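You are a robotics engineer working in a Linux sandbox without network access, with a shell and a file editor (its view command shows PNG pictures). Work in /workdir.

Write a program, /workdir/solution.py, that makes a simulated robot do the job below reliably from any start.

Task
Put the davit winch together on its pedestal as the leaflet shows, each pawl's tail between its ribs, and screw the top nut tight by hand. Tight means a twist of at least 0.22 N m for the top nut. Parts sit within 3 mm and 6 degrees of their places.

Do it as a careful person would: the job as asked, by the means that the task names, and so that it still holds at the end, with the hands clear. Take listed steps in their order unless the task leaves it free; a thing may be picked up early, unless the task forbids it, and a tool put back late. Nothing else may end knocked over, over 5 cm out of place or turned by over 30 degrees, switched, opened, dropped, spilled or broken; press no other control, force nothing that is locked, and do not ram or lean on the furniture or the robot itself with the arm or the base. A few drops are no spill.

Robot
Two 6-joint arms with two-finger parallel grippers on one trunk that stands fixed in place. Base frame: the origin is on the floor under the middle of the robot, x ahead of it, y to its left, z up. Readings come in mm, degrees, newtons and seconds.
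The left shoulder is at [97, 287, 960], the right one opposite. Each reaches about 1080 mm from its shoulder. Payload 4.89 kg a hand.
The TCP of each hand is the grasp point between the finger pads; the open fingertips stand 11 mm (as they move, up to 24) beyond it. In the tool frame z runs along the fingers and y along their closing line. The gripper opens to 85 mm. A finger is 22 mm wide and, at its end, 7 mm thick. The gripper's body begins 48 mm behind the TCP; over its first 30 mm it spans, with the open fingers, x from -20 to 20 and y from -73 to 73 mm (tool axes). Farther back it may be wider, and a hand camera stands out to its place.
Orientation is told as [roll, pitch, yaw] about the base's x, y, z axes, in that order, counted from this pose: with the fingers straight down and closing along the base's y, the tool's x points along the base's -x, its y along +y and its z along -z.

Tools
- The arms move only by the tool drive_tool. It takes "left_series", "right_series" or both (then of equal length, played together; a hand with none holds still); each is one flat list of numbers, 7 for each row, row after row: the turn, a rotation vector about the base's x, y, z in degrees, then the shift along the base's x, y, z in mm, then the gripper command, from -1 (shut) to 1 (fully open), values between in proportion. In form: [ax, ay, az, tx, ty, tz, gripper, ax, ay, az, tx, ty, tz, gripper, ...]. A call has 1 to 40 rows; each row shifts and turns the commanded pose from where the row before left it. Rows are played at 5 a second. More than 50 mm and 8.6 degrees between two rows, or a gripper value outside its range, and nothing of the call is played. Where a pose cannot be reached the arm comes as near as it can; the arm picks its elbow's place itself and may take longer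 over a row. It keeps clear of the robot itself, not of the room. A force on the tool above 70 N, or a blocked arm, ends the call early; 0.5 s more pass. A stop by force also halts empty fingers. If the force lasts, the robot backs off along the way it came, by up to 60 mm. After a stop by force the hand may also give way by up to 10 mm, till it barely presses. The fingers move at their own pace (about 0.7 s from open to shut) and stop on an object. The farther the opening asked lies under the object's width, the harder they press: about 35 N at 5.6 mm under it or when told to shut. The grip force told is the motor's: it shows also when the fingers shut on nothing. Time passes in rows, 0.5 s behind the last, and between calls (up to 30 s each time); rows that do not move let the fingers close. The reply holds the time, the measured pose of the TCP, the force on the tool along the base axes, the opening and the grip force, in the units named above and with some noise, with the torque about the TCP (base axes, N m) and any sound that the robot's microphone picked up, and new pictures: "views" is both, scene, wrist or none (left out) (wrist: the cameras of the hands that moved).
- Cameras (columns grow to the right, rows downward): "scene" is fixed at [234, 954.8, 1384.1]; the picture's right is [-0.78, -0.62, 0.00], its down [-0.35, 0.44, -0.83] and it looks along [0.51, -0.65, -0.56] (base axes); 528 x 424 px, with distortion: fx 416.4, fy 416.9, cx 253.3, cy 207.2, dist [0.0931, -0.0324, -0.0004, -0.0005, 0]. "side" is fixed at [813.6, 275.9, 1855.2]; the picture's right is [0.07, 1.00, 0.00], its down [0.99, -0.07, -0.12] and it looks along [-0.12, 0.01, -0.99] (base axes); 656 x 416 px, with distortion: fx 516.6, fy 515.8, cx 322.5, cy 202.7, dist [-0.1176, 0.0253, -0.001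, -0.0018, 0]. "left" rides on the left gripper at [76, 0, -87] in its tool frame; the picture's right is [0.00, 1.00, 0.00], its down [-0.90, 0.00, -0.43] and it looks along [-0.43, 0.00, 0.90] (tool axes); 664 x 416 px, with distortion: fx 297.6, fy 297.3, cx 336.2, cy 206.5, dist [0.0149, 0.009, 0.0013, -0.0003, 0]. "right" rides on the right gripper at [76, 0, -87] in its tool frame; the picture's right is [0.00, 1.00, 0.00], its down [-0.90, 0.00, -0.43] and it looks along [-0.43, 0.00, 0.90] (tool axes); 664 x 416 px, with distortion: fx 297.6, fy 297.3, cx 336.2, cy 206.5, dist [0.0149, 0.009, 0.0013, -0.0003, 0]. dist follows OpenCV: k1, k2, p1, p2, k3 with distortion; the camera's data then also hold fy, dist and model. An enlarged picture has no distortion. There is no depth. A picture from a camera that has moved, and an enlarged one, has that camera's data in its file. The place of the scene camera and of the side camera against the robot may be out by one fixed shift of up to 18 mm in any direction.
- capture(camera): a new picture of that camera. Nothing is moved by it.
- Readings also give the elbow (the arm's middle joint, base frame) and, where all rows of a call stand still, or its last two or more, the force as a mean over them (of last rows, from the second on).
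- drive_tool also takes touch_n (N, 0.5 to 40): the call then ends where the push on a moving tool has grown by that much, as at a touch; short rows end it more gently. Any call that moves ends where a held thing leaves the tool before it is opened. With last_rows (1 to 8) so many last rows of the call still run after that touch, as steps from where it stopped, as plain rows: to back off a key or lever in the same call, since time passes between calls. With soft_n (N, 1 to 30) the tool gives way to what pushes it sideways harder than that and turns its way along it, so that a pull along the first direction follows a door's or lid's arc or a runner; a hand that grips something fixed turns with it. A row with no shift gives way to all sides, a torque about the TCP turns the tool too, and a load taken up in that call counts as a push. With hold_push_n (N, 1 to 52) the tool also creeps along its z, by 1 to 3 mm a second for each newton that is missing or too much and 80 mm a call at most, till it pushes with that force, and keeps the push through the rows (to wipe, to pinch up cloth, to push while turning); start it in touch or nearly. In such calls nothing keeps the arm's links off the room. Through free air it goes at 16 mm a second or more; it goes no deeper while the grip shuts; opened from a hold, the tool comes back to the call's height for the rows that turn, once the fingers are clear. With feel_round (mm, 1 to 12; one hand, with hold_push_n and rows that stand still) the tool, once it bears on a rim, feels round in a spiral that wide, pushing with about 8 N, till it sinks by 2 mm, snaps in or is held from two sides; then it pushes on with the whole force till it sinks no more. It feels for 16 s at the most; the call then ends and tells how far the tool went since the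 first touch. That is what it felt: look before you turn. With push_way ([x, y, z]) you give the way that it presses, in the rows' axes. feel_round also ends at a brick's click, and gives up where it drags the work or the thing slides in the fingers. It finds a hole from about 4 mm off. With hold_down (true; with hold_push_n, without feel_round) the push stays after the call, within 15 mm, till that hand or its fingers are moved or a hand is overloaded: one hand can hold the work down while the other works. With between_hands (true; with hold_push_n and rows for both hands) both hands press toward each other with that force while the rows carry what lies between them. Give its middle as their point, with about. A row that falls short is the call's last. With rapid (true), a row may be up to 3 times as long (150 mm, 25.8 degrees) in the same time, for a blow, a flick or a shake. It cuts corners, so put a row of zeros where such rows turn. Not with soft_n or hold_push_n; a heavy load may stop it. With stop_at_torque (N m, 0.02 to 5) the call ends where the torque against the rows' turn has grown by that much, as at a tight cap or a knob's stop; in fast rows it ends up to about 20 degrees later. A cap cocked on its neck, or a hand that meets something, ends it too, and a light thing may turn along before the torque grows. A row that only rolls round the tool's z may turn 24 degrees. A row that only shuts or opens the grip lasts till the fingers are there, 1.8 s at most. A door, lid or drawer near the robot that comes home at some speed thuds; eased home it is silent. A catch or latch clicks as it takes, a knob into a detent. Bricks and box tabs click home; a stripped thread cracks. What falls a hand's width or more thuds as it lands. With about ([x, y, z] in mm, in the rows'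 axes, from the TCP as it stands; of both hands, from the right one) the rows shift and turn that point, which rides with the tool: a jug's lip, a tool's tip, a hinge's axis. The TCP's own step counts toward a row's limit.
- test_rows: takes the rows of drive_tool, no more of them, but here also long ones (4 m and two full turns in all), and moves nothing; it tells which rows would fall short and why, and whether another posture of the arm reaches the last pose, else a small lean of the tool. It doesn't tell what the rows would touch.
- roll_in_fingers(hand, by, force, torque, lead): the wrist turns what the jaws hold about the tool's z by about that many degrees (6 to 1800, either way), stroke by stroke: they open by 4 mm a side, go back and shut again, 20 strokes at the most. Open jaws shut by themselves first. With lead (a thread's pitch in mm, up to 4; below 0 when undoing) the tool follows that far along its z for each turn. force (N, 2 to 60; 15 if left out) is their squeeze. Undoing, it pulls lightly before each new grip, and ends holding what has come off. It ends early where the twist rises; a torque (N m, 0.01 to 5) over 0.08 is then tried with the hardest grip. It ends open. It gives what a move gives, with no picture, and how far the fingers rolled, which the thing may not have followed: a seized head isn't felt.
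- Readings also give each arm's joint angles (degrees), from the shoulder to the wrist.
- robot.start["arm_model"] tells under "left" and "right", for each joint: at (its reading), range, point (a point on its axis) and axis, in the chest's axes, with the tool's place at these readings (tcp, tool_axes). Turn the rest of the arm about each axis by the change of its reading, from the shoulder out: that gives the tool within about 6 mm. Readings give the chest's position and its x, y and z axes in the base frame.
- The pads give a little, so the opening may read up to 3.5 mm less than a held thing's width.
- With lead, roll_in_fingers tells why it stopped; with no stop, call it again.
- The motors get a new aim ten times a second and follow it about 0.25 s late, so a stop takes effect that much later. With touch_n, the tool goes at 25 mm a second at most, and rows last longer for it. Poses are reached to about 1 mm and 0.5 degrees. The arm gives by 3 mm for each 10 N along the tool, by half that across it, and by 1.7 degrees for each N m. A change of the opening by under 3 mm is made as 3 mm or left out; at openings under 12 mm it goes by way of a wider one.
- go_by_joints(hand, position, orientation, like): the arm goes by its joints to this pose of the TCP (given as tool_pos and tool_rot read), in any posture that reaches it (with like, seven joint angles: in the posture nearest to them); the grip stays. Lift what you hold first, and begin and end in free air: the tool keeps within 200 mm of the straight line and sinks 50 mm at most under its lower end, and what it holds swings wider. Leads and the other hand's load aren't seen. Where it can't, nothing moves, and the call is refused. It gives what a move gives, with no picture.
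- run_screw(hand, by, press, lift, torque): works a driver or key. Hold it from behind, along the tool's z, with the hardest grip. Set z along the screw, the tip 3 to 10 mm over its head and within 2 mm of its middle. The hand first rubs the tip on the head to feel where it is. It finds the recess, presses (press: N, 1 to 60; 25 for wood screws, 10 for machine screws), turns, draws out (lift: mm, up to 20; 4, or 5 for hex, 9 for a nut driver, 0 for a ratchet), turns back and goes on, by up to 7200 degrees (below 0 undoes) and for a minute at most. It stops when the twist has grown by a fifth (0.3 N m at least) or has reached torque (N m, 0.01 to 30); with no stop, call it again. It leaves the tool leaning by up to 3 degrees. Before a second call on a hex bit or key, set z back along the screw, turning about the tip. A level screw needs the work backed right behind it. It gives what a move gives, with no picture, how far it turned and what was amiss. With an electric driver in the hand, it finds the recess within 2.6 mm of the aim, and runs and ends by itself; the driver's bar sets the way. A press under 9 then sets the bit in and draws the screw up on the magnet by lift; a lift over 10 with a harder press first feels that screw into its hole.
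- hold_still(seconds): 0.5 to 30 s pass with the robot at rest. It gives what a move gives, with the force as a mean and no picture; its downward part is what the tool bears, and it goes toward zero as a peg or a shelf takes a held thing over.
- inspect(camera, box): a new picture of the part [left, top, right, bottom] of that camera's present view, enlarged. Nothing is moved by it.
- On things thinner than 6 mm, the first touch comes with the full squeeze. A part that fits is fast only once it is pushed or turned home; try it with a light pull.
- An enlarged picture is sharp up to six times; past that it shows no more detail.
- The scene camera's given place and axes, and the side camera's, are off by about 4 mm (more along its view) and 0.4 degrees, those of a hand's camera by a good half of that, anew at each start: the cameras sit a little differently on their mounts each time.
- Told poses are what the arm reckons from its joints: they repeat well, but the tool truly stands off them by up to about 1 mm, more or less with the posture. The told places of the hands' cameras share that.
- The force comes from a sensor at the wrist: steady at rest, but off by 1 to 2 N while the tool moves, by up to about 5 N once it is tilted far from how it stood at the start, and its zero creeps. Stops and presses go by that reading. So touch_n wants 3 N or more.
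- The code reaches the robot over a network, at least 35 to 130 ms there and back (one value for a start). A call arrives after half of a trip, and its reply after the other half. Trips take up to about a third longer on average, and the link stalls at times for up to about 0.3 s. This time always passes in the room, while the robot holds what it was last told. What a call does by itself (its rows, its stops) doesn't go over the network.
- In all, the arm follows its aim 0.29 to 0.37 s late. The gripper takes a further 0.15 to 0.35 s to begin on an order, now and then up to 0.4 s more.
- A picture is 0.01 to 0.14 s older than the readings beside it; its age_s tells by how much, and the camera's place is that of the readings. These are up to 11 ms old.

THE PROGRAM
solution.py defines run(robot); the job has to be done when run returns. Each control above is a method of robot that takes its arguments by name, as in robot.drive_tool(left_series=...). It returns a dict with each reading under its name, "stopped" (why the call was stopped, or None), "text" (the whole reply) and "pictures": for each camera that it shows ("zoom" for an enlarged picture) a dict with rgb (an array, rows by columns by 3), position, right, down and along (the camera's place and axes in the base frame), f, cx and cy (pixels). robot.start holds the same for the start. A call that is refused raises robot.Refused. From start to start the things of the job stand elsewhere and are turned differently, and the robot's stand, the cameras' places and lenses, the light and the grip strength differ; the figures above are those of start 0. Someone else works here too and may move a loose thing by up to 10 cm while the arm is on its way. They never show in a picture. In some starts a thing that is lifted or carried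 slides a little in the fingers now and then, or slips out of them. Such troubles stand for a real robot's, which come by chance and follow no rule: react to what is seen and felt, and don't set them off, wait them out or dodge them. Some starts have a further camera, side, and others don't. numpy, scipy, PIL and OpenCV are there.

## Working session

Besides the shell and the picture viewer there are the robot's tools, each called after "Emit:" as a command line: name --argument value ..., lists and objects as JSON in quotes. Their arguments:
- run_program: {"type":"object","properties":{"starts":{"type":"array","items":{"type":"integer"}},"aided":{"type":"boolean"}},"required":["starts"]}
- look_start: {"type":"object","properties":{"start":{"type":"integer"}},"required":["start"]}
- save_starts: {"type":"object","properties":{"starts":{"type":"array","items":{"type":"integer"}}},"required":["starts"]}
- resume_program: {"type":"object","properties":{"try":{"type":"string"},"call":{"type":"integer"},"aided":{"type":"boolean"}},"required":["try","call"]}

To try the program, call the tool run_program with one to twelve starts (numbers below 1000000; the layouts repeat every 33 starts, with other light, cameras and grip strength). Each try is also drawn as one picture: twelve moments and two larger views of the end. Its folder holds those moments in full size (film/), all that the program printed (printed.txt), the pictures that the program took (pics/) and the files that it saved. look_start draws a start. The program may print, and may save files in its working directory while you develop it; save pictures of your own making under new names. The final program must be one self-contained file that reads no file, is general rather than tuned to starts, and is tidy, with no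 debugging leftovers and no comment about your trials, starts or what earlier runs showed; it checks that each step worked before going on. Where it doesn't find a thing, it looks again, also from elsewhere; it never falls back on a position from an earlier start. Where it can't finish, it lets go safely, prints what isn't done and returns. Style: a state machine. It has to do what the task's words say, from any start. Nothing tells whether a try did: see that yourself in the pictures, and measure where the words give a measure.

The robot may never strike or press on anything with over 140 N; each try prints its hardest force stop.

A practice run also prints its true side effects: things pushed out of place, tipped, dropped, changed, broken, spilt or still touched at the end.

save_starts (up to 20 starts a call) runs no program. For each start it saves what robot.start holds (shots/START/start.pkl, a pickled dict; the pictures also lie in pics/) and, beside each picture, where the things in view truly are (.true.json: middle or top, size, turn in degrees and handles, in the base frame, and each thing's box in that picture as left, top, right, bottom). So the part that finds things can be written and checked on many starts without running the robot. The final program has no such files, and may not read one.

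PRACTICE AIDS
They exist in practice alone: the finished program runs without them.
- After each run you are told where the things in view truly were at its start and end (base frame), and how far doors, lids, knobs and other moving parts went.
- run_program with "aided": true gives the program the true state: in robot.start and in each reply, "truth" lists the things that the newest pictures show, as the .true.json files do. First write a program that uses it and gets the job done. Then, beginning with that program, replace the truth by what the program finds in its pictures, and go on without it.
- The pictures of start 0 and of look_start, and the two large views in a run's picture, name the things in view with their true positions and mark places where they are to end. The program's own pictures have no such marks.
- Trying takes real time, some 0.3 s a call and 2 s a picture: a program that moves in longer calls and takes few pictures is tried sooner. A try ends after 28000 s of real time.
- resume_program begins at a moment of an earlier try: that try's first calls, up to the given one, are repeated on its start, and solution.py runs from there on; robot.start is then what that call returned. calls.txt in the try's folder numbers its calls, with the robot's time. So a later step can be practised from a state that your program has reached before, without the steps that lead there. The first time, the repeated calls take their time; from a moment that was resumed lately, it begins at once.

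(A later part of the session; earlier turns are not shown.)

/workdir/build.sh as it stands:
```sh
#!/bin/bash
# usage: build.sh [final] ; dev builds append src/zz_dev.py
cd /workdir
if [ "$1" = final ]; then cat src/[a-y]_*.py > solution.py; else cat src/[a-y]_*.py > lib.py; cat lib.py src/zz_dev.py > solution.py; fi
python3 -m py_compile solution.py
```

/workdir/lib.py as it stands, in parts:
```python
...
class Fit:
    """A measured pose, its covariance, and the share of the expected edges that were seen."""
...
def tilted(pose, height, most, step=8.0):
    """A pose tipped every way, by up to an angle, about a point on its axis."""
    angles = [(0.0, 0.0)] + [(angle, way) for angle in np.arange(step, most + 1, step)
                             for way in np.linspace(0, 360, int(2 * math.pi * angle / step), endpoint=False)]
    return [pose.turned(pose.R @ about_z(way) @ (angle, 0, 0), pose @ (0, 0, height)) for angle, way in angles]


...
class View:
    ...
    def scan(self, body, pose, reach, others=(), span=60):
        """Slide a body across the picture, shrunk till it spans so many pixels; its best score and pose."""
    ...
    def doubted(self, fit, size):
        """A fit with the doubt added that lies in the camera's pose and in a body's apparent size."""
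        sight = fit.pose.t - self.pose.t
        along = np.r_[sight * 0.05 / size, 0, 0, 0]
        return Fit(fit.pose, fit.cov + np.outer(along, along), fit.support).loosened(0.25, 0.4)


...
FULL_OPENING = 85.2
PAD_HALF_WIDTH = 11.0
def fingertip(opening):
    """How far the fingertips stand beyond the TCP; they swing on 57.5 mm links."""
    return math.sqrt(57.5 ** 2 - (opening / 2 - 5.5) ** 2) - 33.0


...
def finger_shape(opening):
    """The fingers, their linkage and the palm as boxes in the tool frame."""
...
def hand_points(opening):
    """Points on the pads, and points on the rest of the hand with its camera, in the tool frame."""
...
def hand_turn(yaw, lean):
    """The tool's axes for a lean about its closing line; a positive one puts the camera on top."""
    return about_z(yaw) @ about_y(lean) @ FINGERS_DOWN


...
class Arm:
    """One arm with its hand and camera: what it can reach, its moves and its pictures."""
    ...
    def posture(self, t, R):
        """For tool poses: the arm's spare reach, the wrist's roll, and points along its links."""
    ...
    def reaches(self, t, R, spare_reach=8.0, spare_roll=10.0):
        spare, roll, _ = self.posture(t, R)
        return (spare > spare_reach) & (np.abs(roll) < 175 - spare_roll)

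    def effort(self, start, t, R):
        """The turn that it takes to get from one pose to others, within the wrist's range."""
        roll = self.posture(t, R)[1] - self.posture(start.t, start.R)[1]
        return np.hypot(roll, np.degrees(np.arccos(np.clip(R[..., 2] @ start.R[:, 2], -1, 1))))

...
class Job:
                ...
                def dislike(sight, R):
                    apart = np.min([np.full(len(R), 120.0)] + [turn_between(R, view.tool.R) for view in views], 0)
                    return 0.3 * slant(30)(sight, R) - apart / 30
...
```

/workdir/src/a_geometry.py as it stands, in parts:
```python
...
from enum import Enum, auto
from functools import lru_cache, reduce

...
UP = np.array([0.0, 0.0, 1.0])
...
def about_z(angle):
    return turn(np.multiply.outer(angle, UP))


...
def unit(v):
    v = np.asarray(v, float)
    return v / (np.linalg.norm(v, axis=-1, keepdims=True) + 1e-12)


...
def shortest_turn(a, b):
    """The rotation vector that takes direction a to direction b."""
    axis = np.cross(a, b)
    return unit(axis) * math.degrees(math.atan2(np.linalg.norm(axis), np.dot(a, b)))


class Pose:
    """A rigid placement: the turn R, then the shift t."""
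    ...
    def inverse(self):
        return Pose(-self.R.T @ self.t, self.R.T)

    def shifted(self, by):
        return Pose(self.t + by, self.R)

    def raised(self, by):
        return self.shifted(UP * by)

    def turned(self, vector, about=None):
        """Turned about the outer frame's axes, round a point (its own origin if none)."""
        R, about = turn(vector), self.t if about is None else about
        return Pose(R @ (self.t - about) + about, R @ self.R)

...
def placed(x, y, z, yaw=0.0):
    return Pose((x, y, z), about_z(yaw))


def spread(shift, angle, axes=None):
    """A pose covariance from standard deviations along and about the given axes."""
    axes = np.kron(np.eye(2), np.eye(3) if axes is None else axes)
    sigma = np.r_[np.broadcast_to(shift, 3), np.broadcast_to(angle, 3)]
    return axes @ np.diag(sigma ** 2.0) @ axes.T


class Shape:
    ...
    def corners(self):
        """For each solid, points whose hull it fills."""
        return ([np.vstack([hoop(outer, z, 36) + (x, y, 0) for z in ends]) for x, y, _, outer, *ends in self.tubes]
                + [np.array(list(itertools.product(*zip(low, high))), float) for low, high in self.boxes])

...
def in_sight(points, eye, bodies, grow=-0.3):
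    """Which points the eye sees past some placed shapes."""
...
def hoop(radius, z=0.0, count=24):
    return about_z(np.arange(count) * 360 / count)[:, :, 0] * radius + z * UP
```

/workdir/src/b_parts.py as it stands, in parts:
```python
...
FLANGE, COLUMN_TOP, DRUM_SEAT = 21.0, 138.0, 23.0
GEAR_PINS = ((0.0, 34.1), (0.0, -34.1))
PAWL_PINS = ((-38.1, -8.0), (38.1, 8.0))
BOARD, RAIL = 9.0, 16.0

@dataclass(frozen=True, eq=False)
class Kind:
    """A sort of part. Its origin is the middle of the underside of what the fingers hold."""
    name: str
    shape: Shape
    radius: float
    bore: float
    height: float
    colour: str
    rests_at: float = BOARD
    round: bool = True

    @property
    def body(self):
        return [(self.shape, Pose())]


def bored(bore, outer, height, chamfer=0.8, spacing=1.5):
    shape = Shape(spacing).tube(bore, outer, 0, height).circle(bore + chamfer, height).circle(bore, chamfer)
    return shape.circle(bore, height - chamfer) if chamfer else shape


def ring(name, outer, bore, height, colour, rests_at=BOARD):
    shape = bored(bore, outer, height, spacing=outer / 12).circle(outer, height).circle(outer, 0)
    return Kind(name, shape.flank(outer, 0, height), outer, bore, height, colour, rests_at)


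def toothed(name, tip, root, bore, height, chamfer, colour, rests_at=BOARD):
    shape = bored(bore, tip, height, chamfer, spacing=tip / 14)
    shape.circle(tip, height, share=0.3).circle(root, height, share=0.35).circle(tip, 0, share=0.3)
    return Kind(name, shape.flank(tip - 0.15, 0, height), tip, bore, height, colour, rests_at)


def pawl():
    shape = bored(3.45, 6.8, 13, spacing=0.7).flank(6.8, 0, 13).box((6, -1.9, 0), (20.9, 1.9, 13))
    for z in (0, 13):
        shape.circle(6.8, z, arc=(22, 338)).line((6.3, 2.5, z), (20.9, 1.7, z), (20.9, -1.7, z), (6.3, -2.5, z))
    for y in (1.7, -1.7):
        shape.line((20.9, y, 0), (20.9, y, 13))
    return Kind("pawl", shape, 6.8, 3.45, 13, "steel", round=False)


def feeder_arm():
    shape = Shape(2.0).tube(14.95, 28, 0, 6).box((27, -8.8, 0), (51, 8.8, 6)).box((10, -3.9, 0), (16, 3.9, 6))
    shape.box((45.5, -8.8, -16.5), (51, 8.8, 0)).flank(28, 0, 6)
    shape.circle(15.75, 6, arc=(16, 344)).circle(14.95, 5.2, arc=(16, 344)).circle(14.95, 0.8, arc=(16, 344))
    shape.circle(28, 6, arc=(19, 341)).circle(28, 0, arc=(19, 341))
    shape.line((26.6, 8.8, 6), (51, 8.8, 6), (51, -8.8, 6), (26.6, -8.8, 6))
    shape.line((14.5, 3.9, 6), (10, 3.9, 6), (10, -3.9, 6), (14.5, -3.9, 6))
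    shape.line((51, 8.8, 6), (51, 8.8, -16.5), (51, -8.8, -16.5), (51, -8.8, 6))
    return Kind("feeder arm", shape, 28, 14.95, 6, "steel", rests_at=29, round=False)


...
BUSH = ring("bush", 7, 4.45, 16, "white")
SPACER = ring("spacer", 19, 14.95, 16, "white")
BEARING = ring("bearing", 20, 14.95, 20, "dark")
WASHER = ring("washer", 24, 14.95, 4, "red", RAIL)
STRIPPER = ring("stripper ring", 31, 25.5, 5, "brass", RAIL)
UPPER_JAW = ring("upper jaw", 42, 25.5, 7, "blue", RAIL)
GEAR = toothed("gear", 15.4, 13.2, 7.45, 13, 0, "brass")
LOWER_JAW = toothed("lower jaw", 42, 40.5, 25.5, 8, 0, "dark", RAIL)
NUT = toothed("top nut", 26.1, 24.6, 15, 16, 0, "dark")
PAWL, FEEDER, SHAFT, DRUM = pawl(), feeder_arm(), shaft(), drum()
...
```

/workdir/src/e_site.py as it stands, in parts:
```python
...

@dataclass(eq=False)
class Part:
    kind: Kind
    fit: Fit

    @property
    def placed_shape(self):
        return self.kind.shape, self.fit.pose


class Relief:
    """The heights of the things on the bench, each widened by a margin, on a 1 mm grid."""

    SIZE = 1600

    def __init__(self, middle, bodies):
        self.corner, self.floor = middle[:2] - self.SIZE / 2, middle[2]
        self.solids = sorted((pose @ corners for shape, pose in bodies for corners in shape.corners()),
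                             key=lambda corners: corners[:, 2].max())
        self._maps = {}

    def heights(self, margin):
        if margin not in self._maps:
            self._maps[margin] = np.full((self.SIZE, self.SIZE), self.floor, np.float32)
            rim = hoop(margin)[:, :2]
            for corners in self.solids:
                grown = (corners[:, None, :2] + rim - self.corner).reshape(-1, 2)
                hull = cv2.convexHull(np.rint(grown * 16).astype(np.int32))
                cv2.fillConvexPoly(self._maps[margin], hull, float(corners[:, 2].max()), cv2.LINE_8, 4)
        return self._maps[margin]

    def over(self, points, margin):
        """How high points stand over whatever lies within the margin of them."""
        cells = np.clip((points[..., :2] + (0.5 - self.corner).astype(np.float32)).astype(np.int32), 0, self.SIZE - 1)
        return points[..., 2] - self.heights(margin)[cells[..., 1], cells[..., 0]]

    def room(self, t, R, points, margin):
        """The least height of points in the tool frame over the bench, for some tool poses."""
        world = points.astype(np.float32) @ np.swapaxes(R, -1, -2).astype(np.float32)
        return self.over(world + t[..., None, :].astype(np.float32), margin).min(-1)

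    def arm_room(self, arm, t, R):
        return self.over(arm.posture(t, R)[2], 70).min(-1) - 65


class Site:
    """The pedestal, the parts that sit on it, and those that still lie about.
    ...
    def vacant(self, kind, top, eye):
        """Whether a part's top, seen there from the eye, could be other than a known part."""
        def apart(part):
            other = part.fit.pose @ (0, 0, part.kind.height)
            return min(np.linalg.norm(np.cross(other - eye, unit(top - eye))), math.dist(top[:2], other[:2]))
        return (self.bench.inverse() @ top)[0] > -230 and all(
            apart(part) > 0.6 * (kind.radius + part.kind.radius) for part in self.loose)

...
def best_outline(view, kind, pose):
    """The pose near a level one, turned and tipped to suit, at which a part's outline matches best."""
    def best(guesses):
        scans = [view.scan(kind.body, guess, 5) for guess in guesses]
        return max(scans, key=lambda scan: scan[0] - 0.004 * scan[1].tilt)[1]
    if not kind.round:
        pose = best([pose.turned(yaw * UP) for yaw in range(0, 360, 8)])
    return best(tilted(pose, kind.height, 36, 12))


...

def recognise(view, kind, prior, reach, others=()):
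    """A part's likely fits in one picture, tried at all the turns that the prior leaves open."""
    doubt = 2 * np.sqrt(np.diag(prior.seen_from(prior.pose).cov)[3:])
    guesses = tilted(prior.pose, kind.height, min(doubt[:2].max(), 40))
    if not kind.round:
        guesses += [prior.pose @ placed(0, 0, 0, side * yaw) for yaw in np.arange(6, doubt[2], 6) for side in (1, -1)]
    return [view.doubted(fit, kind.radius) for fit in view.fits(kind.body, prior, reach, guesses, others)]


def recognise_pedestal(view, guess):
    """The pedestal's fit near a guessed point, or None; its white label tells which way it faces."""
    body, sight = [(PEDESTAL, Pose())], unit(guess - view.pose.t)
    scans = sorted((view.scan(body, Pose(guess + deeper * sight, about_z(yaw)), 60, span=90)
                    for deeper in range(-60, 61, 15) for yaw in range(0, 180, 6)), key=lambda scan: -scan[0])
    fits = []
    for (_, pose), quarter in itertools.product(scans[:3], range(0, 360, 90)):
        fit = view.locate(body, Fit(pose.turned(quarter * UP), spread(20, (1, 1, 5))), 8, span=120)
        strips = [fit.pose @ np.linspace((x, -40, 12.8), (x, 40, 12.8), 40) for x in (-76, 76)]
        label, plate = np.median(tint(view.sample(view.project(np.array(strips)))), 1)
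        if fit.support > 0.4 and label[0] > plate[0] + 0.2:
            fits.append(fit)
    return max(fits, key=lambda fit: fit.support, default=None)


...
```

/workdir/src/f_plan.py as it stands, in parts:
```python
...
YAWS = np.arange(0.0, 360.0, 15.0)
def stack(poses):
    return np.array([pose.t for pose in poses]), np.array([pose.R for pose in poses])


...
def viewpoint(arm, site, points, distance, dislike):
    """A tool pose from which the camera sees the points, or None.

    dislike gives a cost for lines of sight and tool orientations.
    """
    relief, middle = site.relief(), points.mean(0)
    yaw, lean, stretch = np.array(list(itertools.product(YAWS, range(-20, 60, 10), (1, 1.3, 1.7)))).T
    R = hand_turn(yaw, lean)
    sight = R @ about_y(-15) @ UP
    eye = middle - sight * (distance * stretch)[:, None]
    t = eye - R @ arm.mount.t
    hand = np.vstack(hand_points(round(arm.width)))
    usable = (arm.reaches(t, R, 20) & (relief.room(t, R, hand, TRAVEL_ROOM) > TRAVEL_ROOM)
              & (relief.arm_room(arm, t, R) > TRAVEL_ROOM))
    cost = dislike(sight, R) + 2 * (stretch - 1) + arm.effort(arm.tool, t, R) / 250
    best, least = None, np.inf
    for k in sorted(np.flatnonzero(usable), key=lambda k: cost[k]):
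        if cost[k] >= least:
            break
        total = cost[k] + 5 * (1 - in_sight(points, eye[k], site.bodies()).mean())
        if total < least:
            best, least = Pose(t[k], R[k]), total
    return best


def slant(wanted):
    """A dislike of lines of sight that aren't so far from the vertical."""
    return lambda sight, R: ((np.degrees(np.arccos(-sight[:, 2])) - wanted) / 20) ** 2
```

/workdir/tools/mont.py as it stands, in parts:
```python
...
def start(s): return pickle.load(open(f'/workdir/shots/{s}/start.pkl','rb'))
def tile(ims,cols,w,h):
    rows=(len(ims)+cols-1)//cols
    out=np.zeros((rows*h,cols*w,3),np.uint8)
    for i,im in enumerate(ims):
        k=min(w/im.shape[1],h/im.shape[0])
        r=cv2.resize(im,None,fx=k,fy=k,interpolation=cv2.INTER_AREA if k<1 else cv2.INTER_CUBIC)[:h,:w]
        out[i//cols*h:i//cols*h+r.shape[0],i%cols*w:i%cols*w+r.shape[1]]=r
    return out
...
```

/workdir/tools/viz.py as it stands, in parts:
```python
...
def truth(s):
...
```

```bash
cd /workdir; python3 - <<'E'
p='/workdir/src/b_parts.py'; s=open(p).read()
s=s.replace('''    round: bool = True

    @property
    def body(self):
        return [(self.shape, Pose())]
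''','''    grip_yaws: tuple = ()

    @property
    def round(self):
        return not self.grip_yaws

    @property
    def body(self):
        return [(self.shape, Pose())]

    @cached_property
    def hull(self):
        return np.vstack(self.shape.corners())

    @cached_property
    def extent(self):
        return float(np.hypot(*self.hull.T[:2]).max())

    @property
    def most_tilt(self):
        """How far it may be tipped by lying across a rail or a board's edge."""
        return min(40.0, math.degrees(math.atan2(RAIL, self.extent)))
''')
s=s.replace('"steel", round=False)\n\n\ndef feeder','"steel", grip_yaws=(-12, 0, 12, 168, 180, 192))\n\n\ndef feeder')
s=s.replace('''    return Kind("feeder arm", shape, 28, 14.95, 6, "steel", rests_at=29, round=False)''','''    yaws = tuple(end + yaw for end in (0, 180) for yaw in range(-36, 37, 12))
    return Kind("feeder arm", shape, 28, 14.95, 6, "steel", rests_at=29, grip_yaws=yaws)''')
old=s[s.index('@dataclass(frozen=True, eq=False)\nclass Step'):]
new='''@dataclass(frozen=True, eq=False)
class Step:
    """A part's seat on the pedestal, and how far above it the part first meets what guides it.

    The guide is the pedestal itself, or else the seated part of the given kind.
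    """
    kind: Kind
    seat: Pose
    travel: float
    guide: Kind = None

    @property
    def mouth(self):
        """Points round the top of the guide, in the seat's frame."""
        return hoop(self.kind.bore - 0.5 if self.kind.bore else 9.0, self.travel + self.kind.hull[:, 2].min() * self.kind.round)


def stacked(kind, z, meets, guide=None, yaw=0.0):
    return Step(kind, placed(0, 0, z, yaw), meets - z, guide)


STEPS = [
    *(Step(BUSH, placed(*at, FLANGE), 19.7) for at in GEAR_PINS),
    *(Step(GEAR, placed(*at, FLANGE), 16.0, BUSH) for at in GEAR_PINS),
    *(Step(PAWL, placed(*at, FLANGE, yaw), 16.7) for at, yaw in zip(PAWL_PINS, (90, -90))),
    stacked(WASHER, 42.2, COLUMN_TOP),
    stacked(BEARING, 46.2, COLUMN_TOP),
    stacked(SPACER, 66.2, COLUMN_TOP),
    stacked(BEARING, 82.2, COLUMN_TOP),
    stacked(DRUM, DRUM_SEAT + 72, COLUMN_TOP + 72),
    stacked(LOWER_JAW, 95, 116, DRUM),
    stacked(STRIPPER, 103, 116, DRUM),
    stacked(UPPER_JAW, 108, 116, DRUM),
    stacked(WASHER, 116, COLUMN_TOP),
    stacked(FEEDER, 120, COLUMN_TOP, yaw=180),
    stacked(SHAFT, COLUMN_TOP, COLUMN_TOP + 50),
    stacked(NUT, COLUMN_TOP, COLUMN_TOP + 14),
]


'''
s=s.replace(old,new); open(p,'w').write(s)
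p='/workdir/src/e_site.py'; s=open(p).read()
s=s.replace('tilted(pose, kind.height, 36, 12)','tilted(pose, kind.height, kind.most_tilt, 12)')
s=s.replace('''apart(part) > 0.6 * (kind.radius + part.kind.radius) for part in self.loose)''','''apart(part) > 0.6 * (kind.footprint + part.kind.footprint) for part in self.loose)''')
old=s[s.index('def recognise('):s.index('def recognise_pedestal')]
new='''def recognise(view, kind, pose, reach, others=()):
    """The likely fits of a part that stands near a pose, however it is tipped or turned."""
    pose = pose.turned(shortest_turn(pose.R[:, 2], UP), pose @ (0, 0, kind.height))
    if not kind.round:
        scans = [view.scan(kind.body, pose.turned(yaw * UP), reach, others) for yaw in range(0, 360, 6)]
        pose = Pose(pose.t, max(scans, key=lambda scan: scan[0])[1].R)
    guesses = tilted(pose, kind.height, kind.most_tilt)
    fits = view.fits(kind.body, Fit(pose, spread(10, 30)), reach, guesses, others)
    return [view.doubted(fit, kind.radius) for fit in fits if fit.support > 0.45]


'''
s=s.replace(old,new); open(p,'w').write(s)
p='/workdir/src/b_parts.py'; s=open(p).read()
s=s.replace('''    @property
    def most_tilt''','''    @property
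    def footprint(self):
        return self.extent if self.round else self.radius

    @property
    def most_tilt''')
open(p,'w').write(s)
p='/workdir/src/f_plan.py'; s=open(p).read()
s=s.replace('dislike gives a cost for lines of sight and tool orientations.','dislike gives a cost for lines of sight with their tool positions and orientations.')
s=s.replace('dislike(sight, R)','dislike(sight, t, R)').replace('lambda sight, R:','lambda sight, t, R:')
s=s.rstrip()+'''


@dataclass
class Grip:
    """How an arm takes a part and seats it: the tool in the part's frame, and the part's turn on its seat."""
    arm: Arm
    kind: Kind
    hold: Pose
    spin: float
    cost: float


def gap(kind, room):
    return min(2 * (kind.radius + room), FULL_OPENING)


def way_in(kind, R):
    """From a hold to where the open fingers go up and down: a ring that fills the hand is left sideways."""
    return unit(R[..., 0] * (-1, -1, 0)) * (22.0 if gap(kind, 2) == FULL_OPENING else 0.0)


@lru_cache(maxsize=None)
def holds(kind):
    """Tool poses in a part's frame that pinch enough of its rim, with their costs, the best first."""
    tip, found = fingertip(2 * kind.radius), []
    rim = np.stack(np.meshgrid((-1.5, 0, 1.5), 0, np.arange(0.125, kind.height, 0.25), indexing="ij"), -1)[:, 0]
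    for lean, inset, low in itertools.product(range(-50, 51, 10), (2.5, 5.5, PAD_HALF_WIDTH),
                                              (-6, -3, -1, 0.3, 1.2, 2.2, 3.5, 6, 9)):
        if low < 1 and kind.footprint > kind.radius + 1 or kind is NUT and (lean, inset) != (0, PAD_HALF_WIDTH):
            continue
        # The pads' lowest corners stand inset from the part's axis and low over its underside.
        R, side = hand_turn(0, lean), math.copysign(1, lean)
        hold = Pose(np.array([side * inset, 0, low]) - R @ (-side * PAD_HALF_WIDTH, 0, tip), R)
        touch = hold.inverse() @ rim
        on_pad = (np.abs(touch[..., 0]) < PAD_HALF_WIDTH) & (touch[..., 2] < tip) & (touch[..., 2] > tip - 36)
        bite = on_pad.sum(1).min() / 4
        if bite >= 2.5:
            x, _, z = touch[on_pad].mean(0)
            cost = (2.5 * (1 - min(bite / min(kind.height, 14), 1)) + 0.5 * ((36 - lean) / 36) ** 2
                    + 0.5 * (lean / 40) ** 2 + 0.3 * (x / PAD_HALF_WIDTH) ** 2 + 0.3 * math.exp((z - tip) / 4))
            found.append((cost, hold))
    return sorted(found, key=lambda entry: entry[0])


def tightness(relief, kind, where, t, R, opening):
    """For holds on a part at some pose: a cost for how closely the hand passes things, inf if it hits one."""
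    (pads, rest), shut = hand_points(round(opening)), hand_points(round(2 * kind.radius))[0]
    aside, t, R = way_in(kind, R) @ where.R.T, where @ t, where.R @ R
    cost = np.where((relief.room(t, R, shut, 1.5) > 0.7) & (R[:, 2, 2] < -0.5), 0.0, np.inf)
    for share in (0, 0.5, 1) if aside.any() else (0,):
        free = np.isfinite(cost)
        at, axes = t[free] + share * aside[free], R[free]
        clear = (relief.room(at, axes, pads, 1.5) > 0.7) & (relief.room(at, axes, rest, 4) > 4)
        close = (relief.room(at, axes, pads, 4) < 0.7) * 0.3 + (relief.room(at, axes, rest, 10) < 8) * 0.3
        cost[free] = np.where(clear, np.maximum(cost[free], close), np.inf)
    return cost + 6 * R[:, 2, 1] ** 2 + 0.2 * (1 + R[:, 2, 2]), t, R


def strain(arm, relief, t, R, lift):
    """A cost for how near the end of its reach an arm works at poses and straight above them, inf beyond it."""
    spare = np.minimum(arm.posture(t, R)[0], arm.posture(t + lift * UP, R)[0])
    possible = arm.reaches(t, R) & arm.reaches(t + lift * UP, R) & (relief.arm_room(arm, t, R) > 0)
    return np.where(possible, np.exp(-np.maximum(spare, 0) / 20), np.inf)


def plan_grip(arms, site, part, step):
    """The best grip that suits both the place where a part lies and its seat, or None."""
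    kind, relief, best = part.kind, site.relief(but=part), None
    yaws = np.array(kind.grip_yaws or YAWS, float)
    same_turn = np.zeros((len(yaws),) * 2) if kind.round else np.where(np.eye(len(yaws)), 0, np.inf)
    for cost, hold in holds(kind):
        if best and cost > best.cost - 0.2:
            break
        t, R = about_z(yaws) @ hold.t, about_z(yaws) @ hold.R
        at_seat, *seated = tightness(relief, kind, site.pedestal @ step.seat, t, R, gap(kind, 3))
        if np.isinf(at_seat).all():
            continue
        at_part, *lying = tightness(relief, kind, part.fit.pose, t, R, gap(kind, 4.5))
        for arm in arms:
            take = at_part + strain(arm, relief, *lying, 60) + arm.effort(arm.tool, *lying) / 400
            give = at_seat + strain(arm, relief, *seated, max(step.travel + 20, 165 - step.seat.t[2]))
            roll = np.abs(arm.posture(*lying)[1][:, None] - arm.posture(*seated)[1])
            total = cost + take[:, None] + give + roll / 800 + same_turn
            i, j = np.unravel_index(total.argmin(), total.shape)
            if total[i, j] < (best.cost if best else np.inf):
                best = Grip(arm, kind, Pose(t[i], R[i]), yaws[j] - yaws[i], total[i, j])
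    return best


def standoff(site, step, grip):
    """A tool pose just over the seat, or beside it, from which the held part and its guide both show."""
    arm, kind, relief = grip.arm, step.kind, site.relief()
    seat, bodies = site.pedestal @ step.seat, site.screens()
    above = (seat @ placed(0, 0, 0, grip.spin)).raised(step.travel + 12)
    hand, load = np.vstack(hand_points(round(arm.width))), grip.hold.inverse() @ kind.hull
    best, least = above @ grip.hold, np.inf
    for aside in np.vstack([np.zeros(3), *(hoop(distance, 0, 12) for distance in (15, 28, 45, 80))]):
        part = above.shifted(aside)
        tool = part @ grip.hold
        way, R = tool.t - np.linspace(0, 0.8, 5)[:, None] * aside, np.tile(tool.R, (5, 1, 1))
        if not arm.reaches(way, R).all() or relief.room(way, R, np.vstack([hand, load]), 1.5).min() < 3:
            continue
        eye, screens = (tool @ arm.mount).t, [*bodies, (kind.shape, part), (finger_shape(round(arm.width)), tool)]
        shown = [in_sight(points, eye, screens).mean()
                 for points in (seat @ step.mouth, part @ hoop(kind.radius, kind.height))]
        cost = np.linalg.norm(aside) / 100 - 2 * sum(shown) + (relief.room(way[:1], R[:1], load, 10)[0] < 3)
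        if cost < least:
            best, least = tool, cost
    return best


'''
open(p,'w').write(s)
E
sed -i 's/from functools import lru_cache, reduce/from functools import cached_property, lru_cache, reduce/' src/a_geometry.py; ./build.sh; cd tools; cat > t11.py <<'E'
from viz import *
def site_of(s):
    T=truth(s); sp=[p for k,p,t in T if k is SPACER][0]; B=Pose(sp.t-(0,0,9),sp.R@about_z(90))@Pose((44.5,282,0))
    T+=[(FEEDER,B@placed(95.5,-335,29,180),0),(SHAFT,B@placed(-29.5,-350,59),0),(NUT,B@placed(-19.5,153,9),0)]
    J=json.load(open(f'/workdir/shots/{s}/pics/000_scene.true.json'))['things']
    p=[t for t in J if 'pedestal' in t['name']][0]
    site=Site(placed(*p['centre'][:2],725,p['yaw']+90),0); site.bench=Pose((*B.t[:2],725),B.R)
    site.loose=[Part(k,Fit(P if not t else P.raised(max(0,741-P.t[2])*(k is not DRUM)),spread(1,1))) for k,P,t in T]
    return site
class R: pass
for s in map(int,sys.argv[1:]):
    r=R(); r.start=start(s); arms=[Arm(r,'left'),Arm(r,'right')]; site=site_of(s); out=[]; t0=time.time()
    for step in STEPS:
        c=[(plan_grip(arms,site,p,step),p) for p in site.loose if p.kind is step.kind]; c=[x for x in c if x[0]] 
        if c:
            g,p=min(c,key=lambda x:x[0].cost); h=g.hold
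            lean=math.degrees(math.asin(h.R[2,0])); low=(h@hand_points(round(2*g.kind.radius))[0])[:,2].min()
            out.append('%s:%s %d/%.1f c%.1f'%(step.kind.name[:3],g.arm.name[0],round(lean),low,g.cost))
        else: p=[p for p in site.loose if p.kind is step.kind][0]; out.append(step.kind.name+':NONE')
        site.loose.remove(p); site.seated.append((step.kind,step.seat))
    print(s,'%.0fs'%(time.time()-t0),' | '.join(out))
E
python3 t11.py 0 7 12 20 28
```

```text
0 3s bus:l 20/1.2 c0.8 | bus:l 20/1.2 c0.8 | gea:l 20/2.2 c1.3 | gea:l 20/2.2 c1.3 | paw:r 50/2.2 c4.3 | pawl:NONE | was:r 40/-6.0 c1.1 | bea:l 30/1.2 c0.9 | spa:l 30/1.2 c1.6 | bea:l 20/1.2 c0.8 | dru:l 20/1.2 c0.6 | low:l 10/-3.0 c0.6 | str:l 0/1.2 c1.3 | upp:l 20/-3.0 c0.5 | was:l 0/0.3 c1.0 | fee:l 20/-3.0 c1.0 | sha:l 0/1.2 c0.8 | top:l 0/1.2 c0.6
7 3s bus:l 20/1.2 c1.4 | bus:r 20/1.2 c0.8 | gea:l 30/0.3 c1.4 | gea:r 20/2.2 c1.4 | paw:r 50/2.2 c4.2 | pawl:NONE | was:r 40/-6.0 c1.1 | bea:r 30/1.2 c0.9 | spa:r 30/1.2 c1.6 | bea:r 20/1.2 c0.8 | dru:l 30/1.2 c0.7 | low:l 20/-6.0 c1.1 | str:r 0/1.2 c1.4 | upp:r 20/-3.0 c0.8 | was:r 0/0.3 c1.1 | fee:r 0/-3.0 c0.7 | sha:r 0/1.2 c0.9 | top:r 0/1.2 c0.8
12 3s bus:l 20/1.2 c0.9 | bus:r 20/1.2 c1.3 | gea:l 30/0.3 c1.3 | gea:r 30/1.2 c1.6 | paw:r 50/2.2 c3.9 | paw:l 50/2.2 c4.2 | was:r 40/-6.0 c1.1 | bea:l 30/1.2 c1.0 | spa:r 30/1.2 c1.7 | bea:r 20/1.2 c1.0 | dru:l 20/1.2 c0.6 | low:l 10/-3.0 c0.7 | str:l 0/1.2 c1.4 | upp:l 20/-3.0 c0.6 | washer:NONE | fee:r 20/-3.0 c0.9 | sha:r 20/1.2 c1.3 | top:l 0/1.2 c0.7
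20 2s bus:r 20/1.2 c0.7 | bus:r 20/1.2 c0.9 | gea:r 20/1.2 c1.3 | gea:r 20/2.2 c1.4 | paw:r 50/2.2 c4.3 | pawl:NONE | was:r 40/-6.0 c1.0 | bea:r 30/1.2 c0.8 | spa:r 30/1.2 c1.4 | bea:r 20/1.2 c0.7 | dru:r 30/1.2 c0.8 | low:r 10/-3.0 c0.4 | str:r 0/1.2 c1.3 | upp:r 10/-3.0 c0.5 | was:r 0/0.3 c1.0 | fee:r 20/-3.0 c0.5 | sha:r 0/1.2 c0.8 | top:r 0/1.2 c0.6
28 3s bus:l 20/1.2 c0.9 | bus:l 20/1.2 c0.8 | gea:l 20/2.2 c1.4 | gea:l 20/2.2 c1.4 | paw:l 50/2.2 c4.2 | pawl:NONE | was:l 40/-6.0 c1.1 | bea:l 30/1.2 c0.9 | spa:l 30/1.2 c1.6 | bea:l 20/1.2 c0.8 | dru:l 20/1.2 c0.4 | low:l 10/-3.0 c0.5 | str:l 0/1.2 c1.4 | upp:l 10/1.2 c1.4 | was:l 0/0.3 c1.0 | fee:l 30/-3.0 c1.1 | sha:l 20/1.2 c1.4 | top:l 0/1.2 c0.6
```

```bash
cd /workdir && ls && wc -l src/*.py && cat build.sh
```

```text
__pycache__
build.sh
lib.py
pics
runs
shots
solution.py
src
start0
tools
v
  212 src/a_geometry.py
  190 src/b_parts.py
  248 src/c_vision.py
  202 src/d_robot.py
  190 src/e_site.py
  164 src/f_plan.py
   84 src/g_job.py
   43 src/zz_dev.py
 1333 total
#!/bin/bash
# usage: build.sh [final] ; dev builds append src/zz_dev.py
cd /workdir
if [ "$1" = final ]; then cat src/[a-y]_*.py > solution.py; else cat src/[a-y]_*.py > lib.py; cat lib.py src/zz_dev.py > solution.py; fi
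python3 -m py_compile solution.py
```

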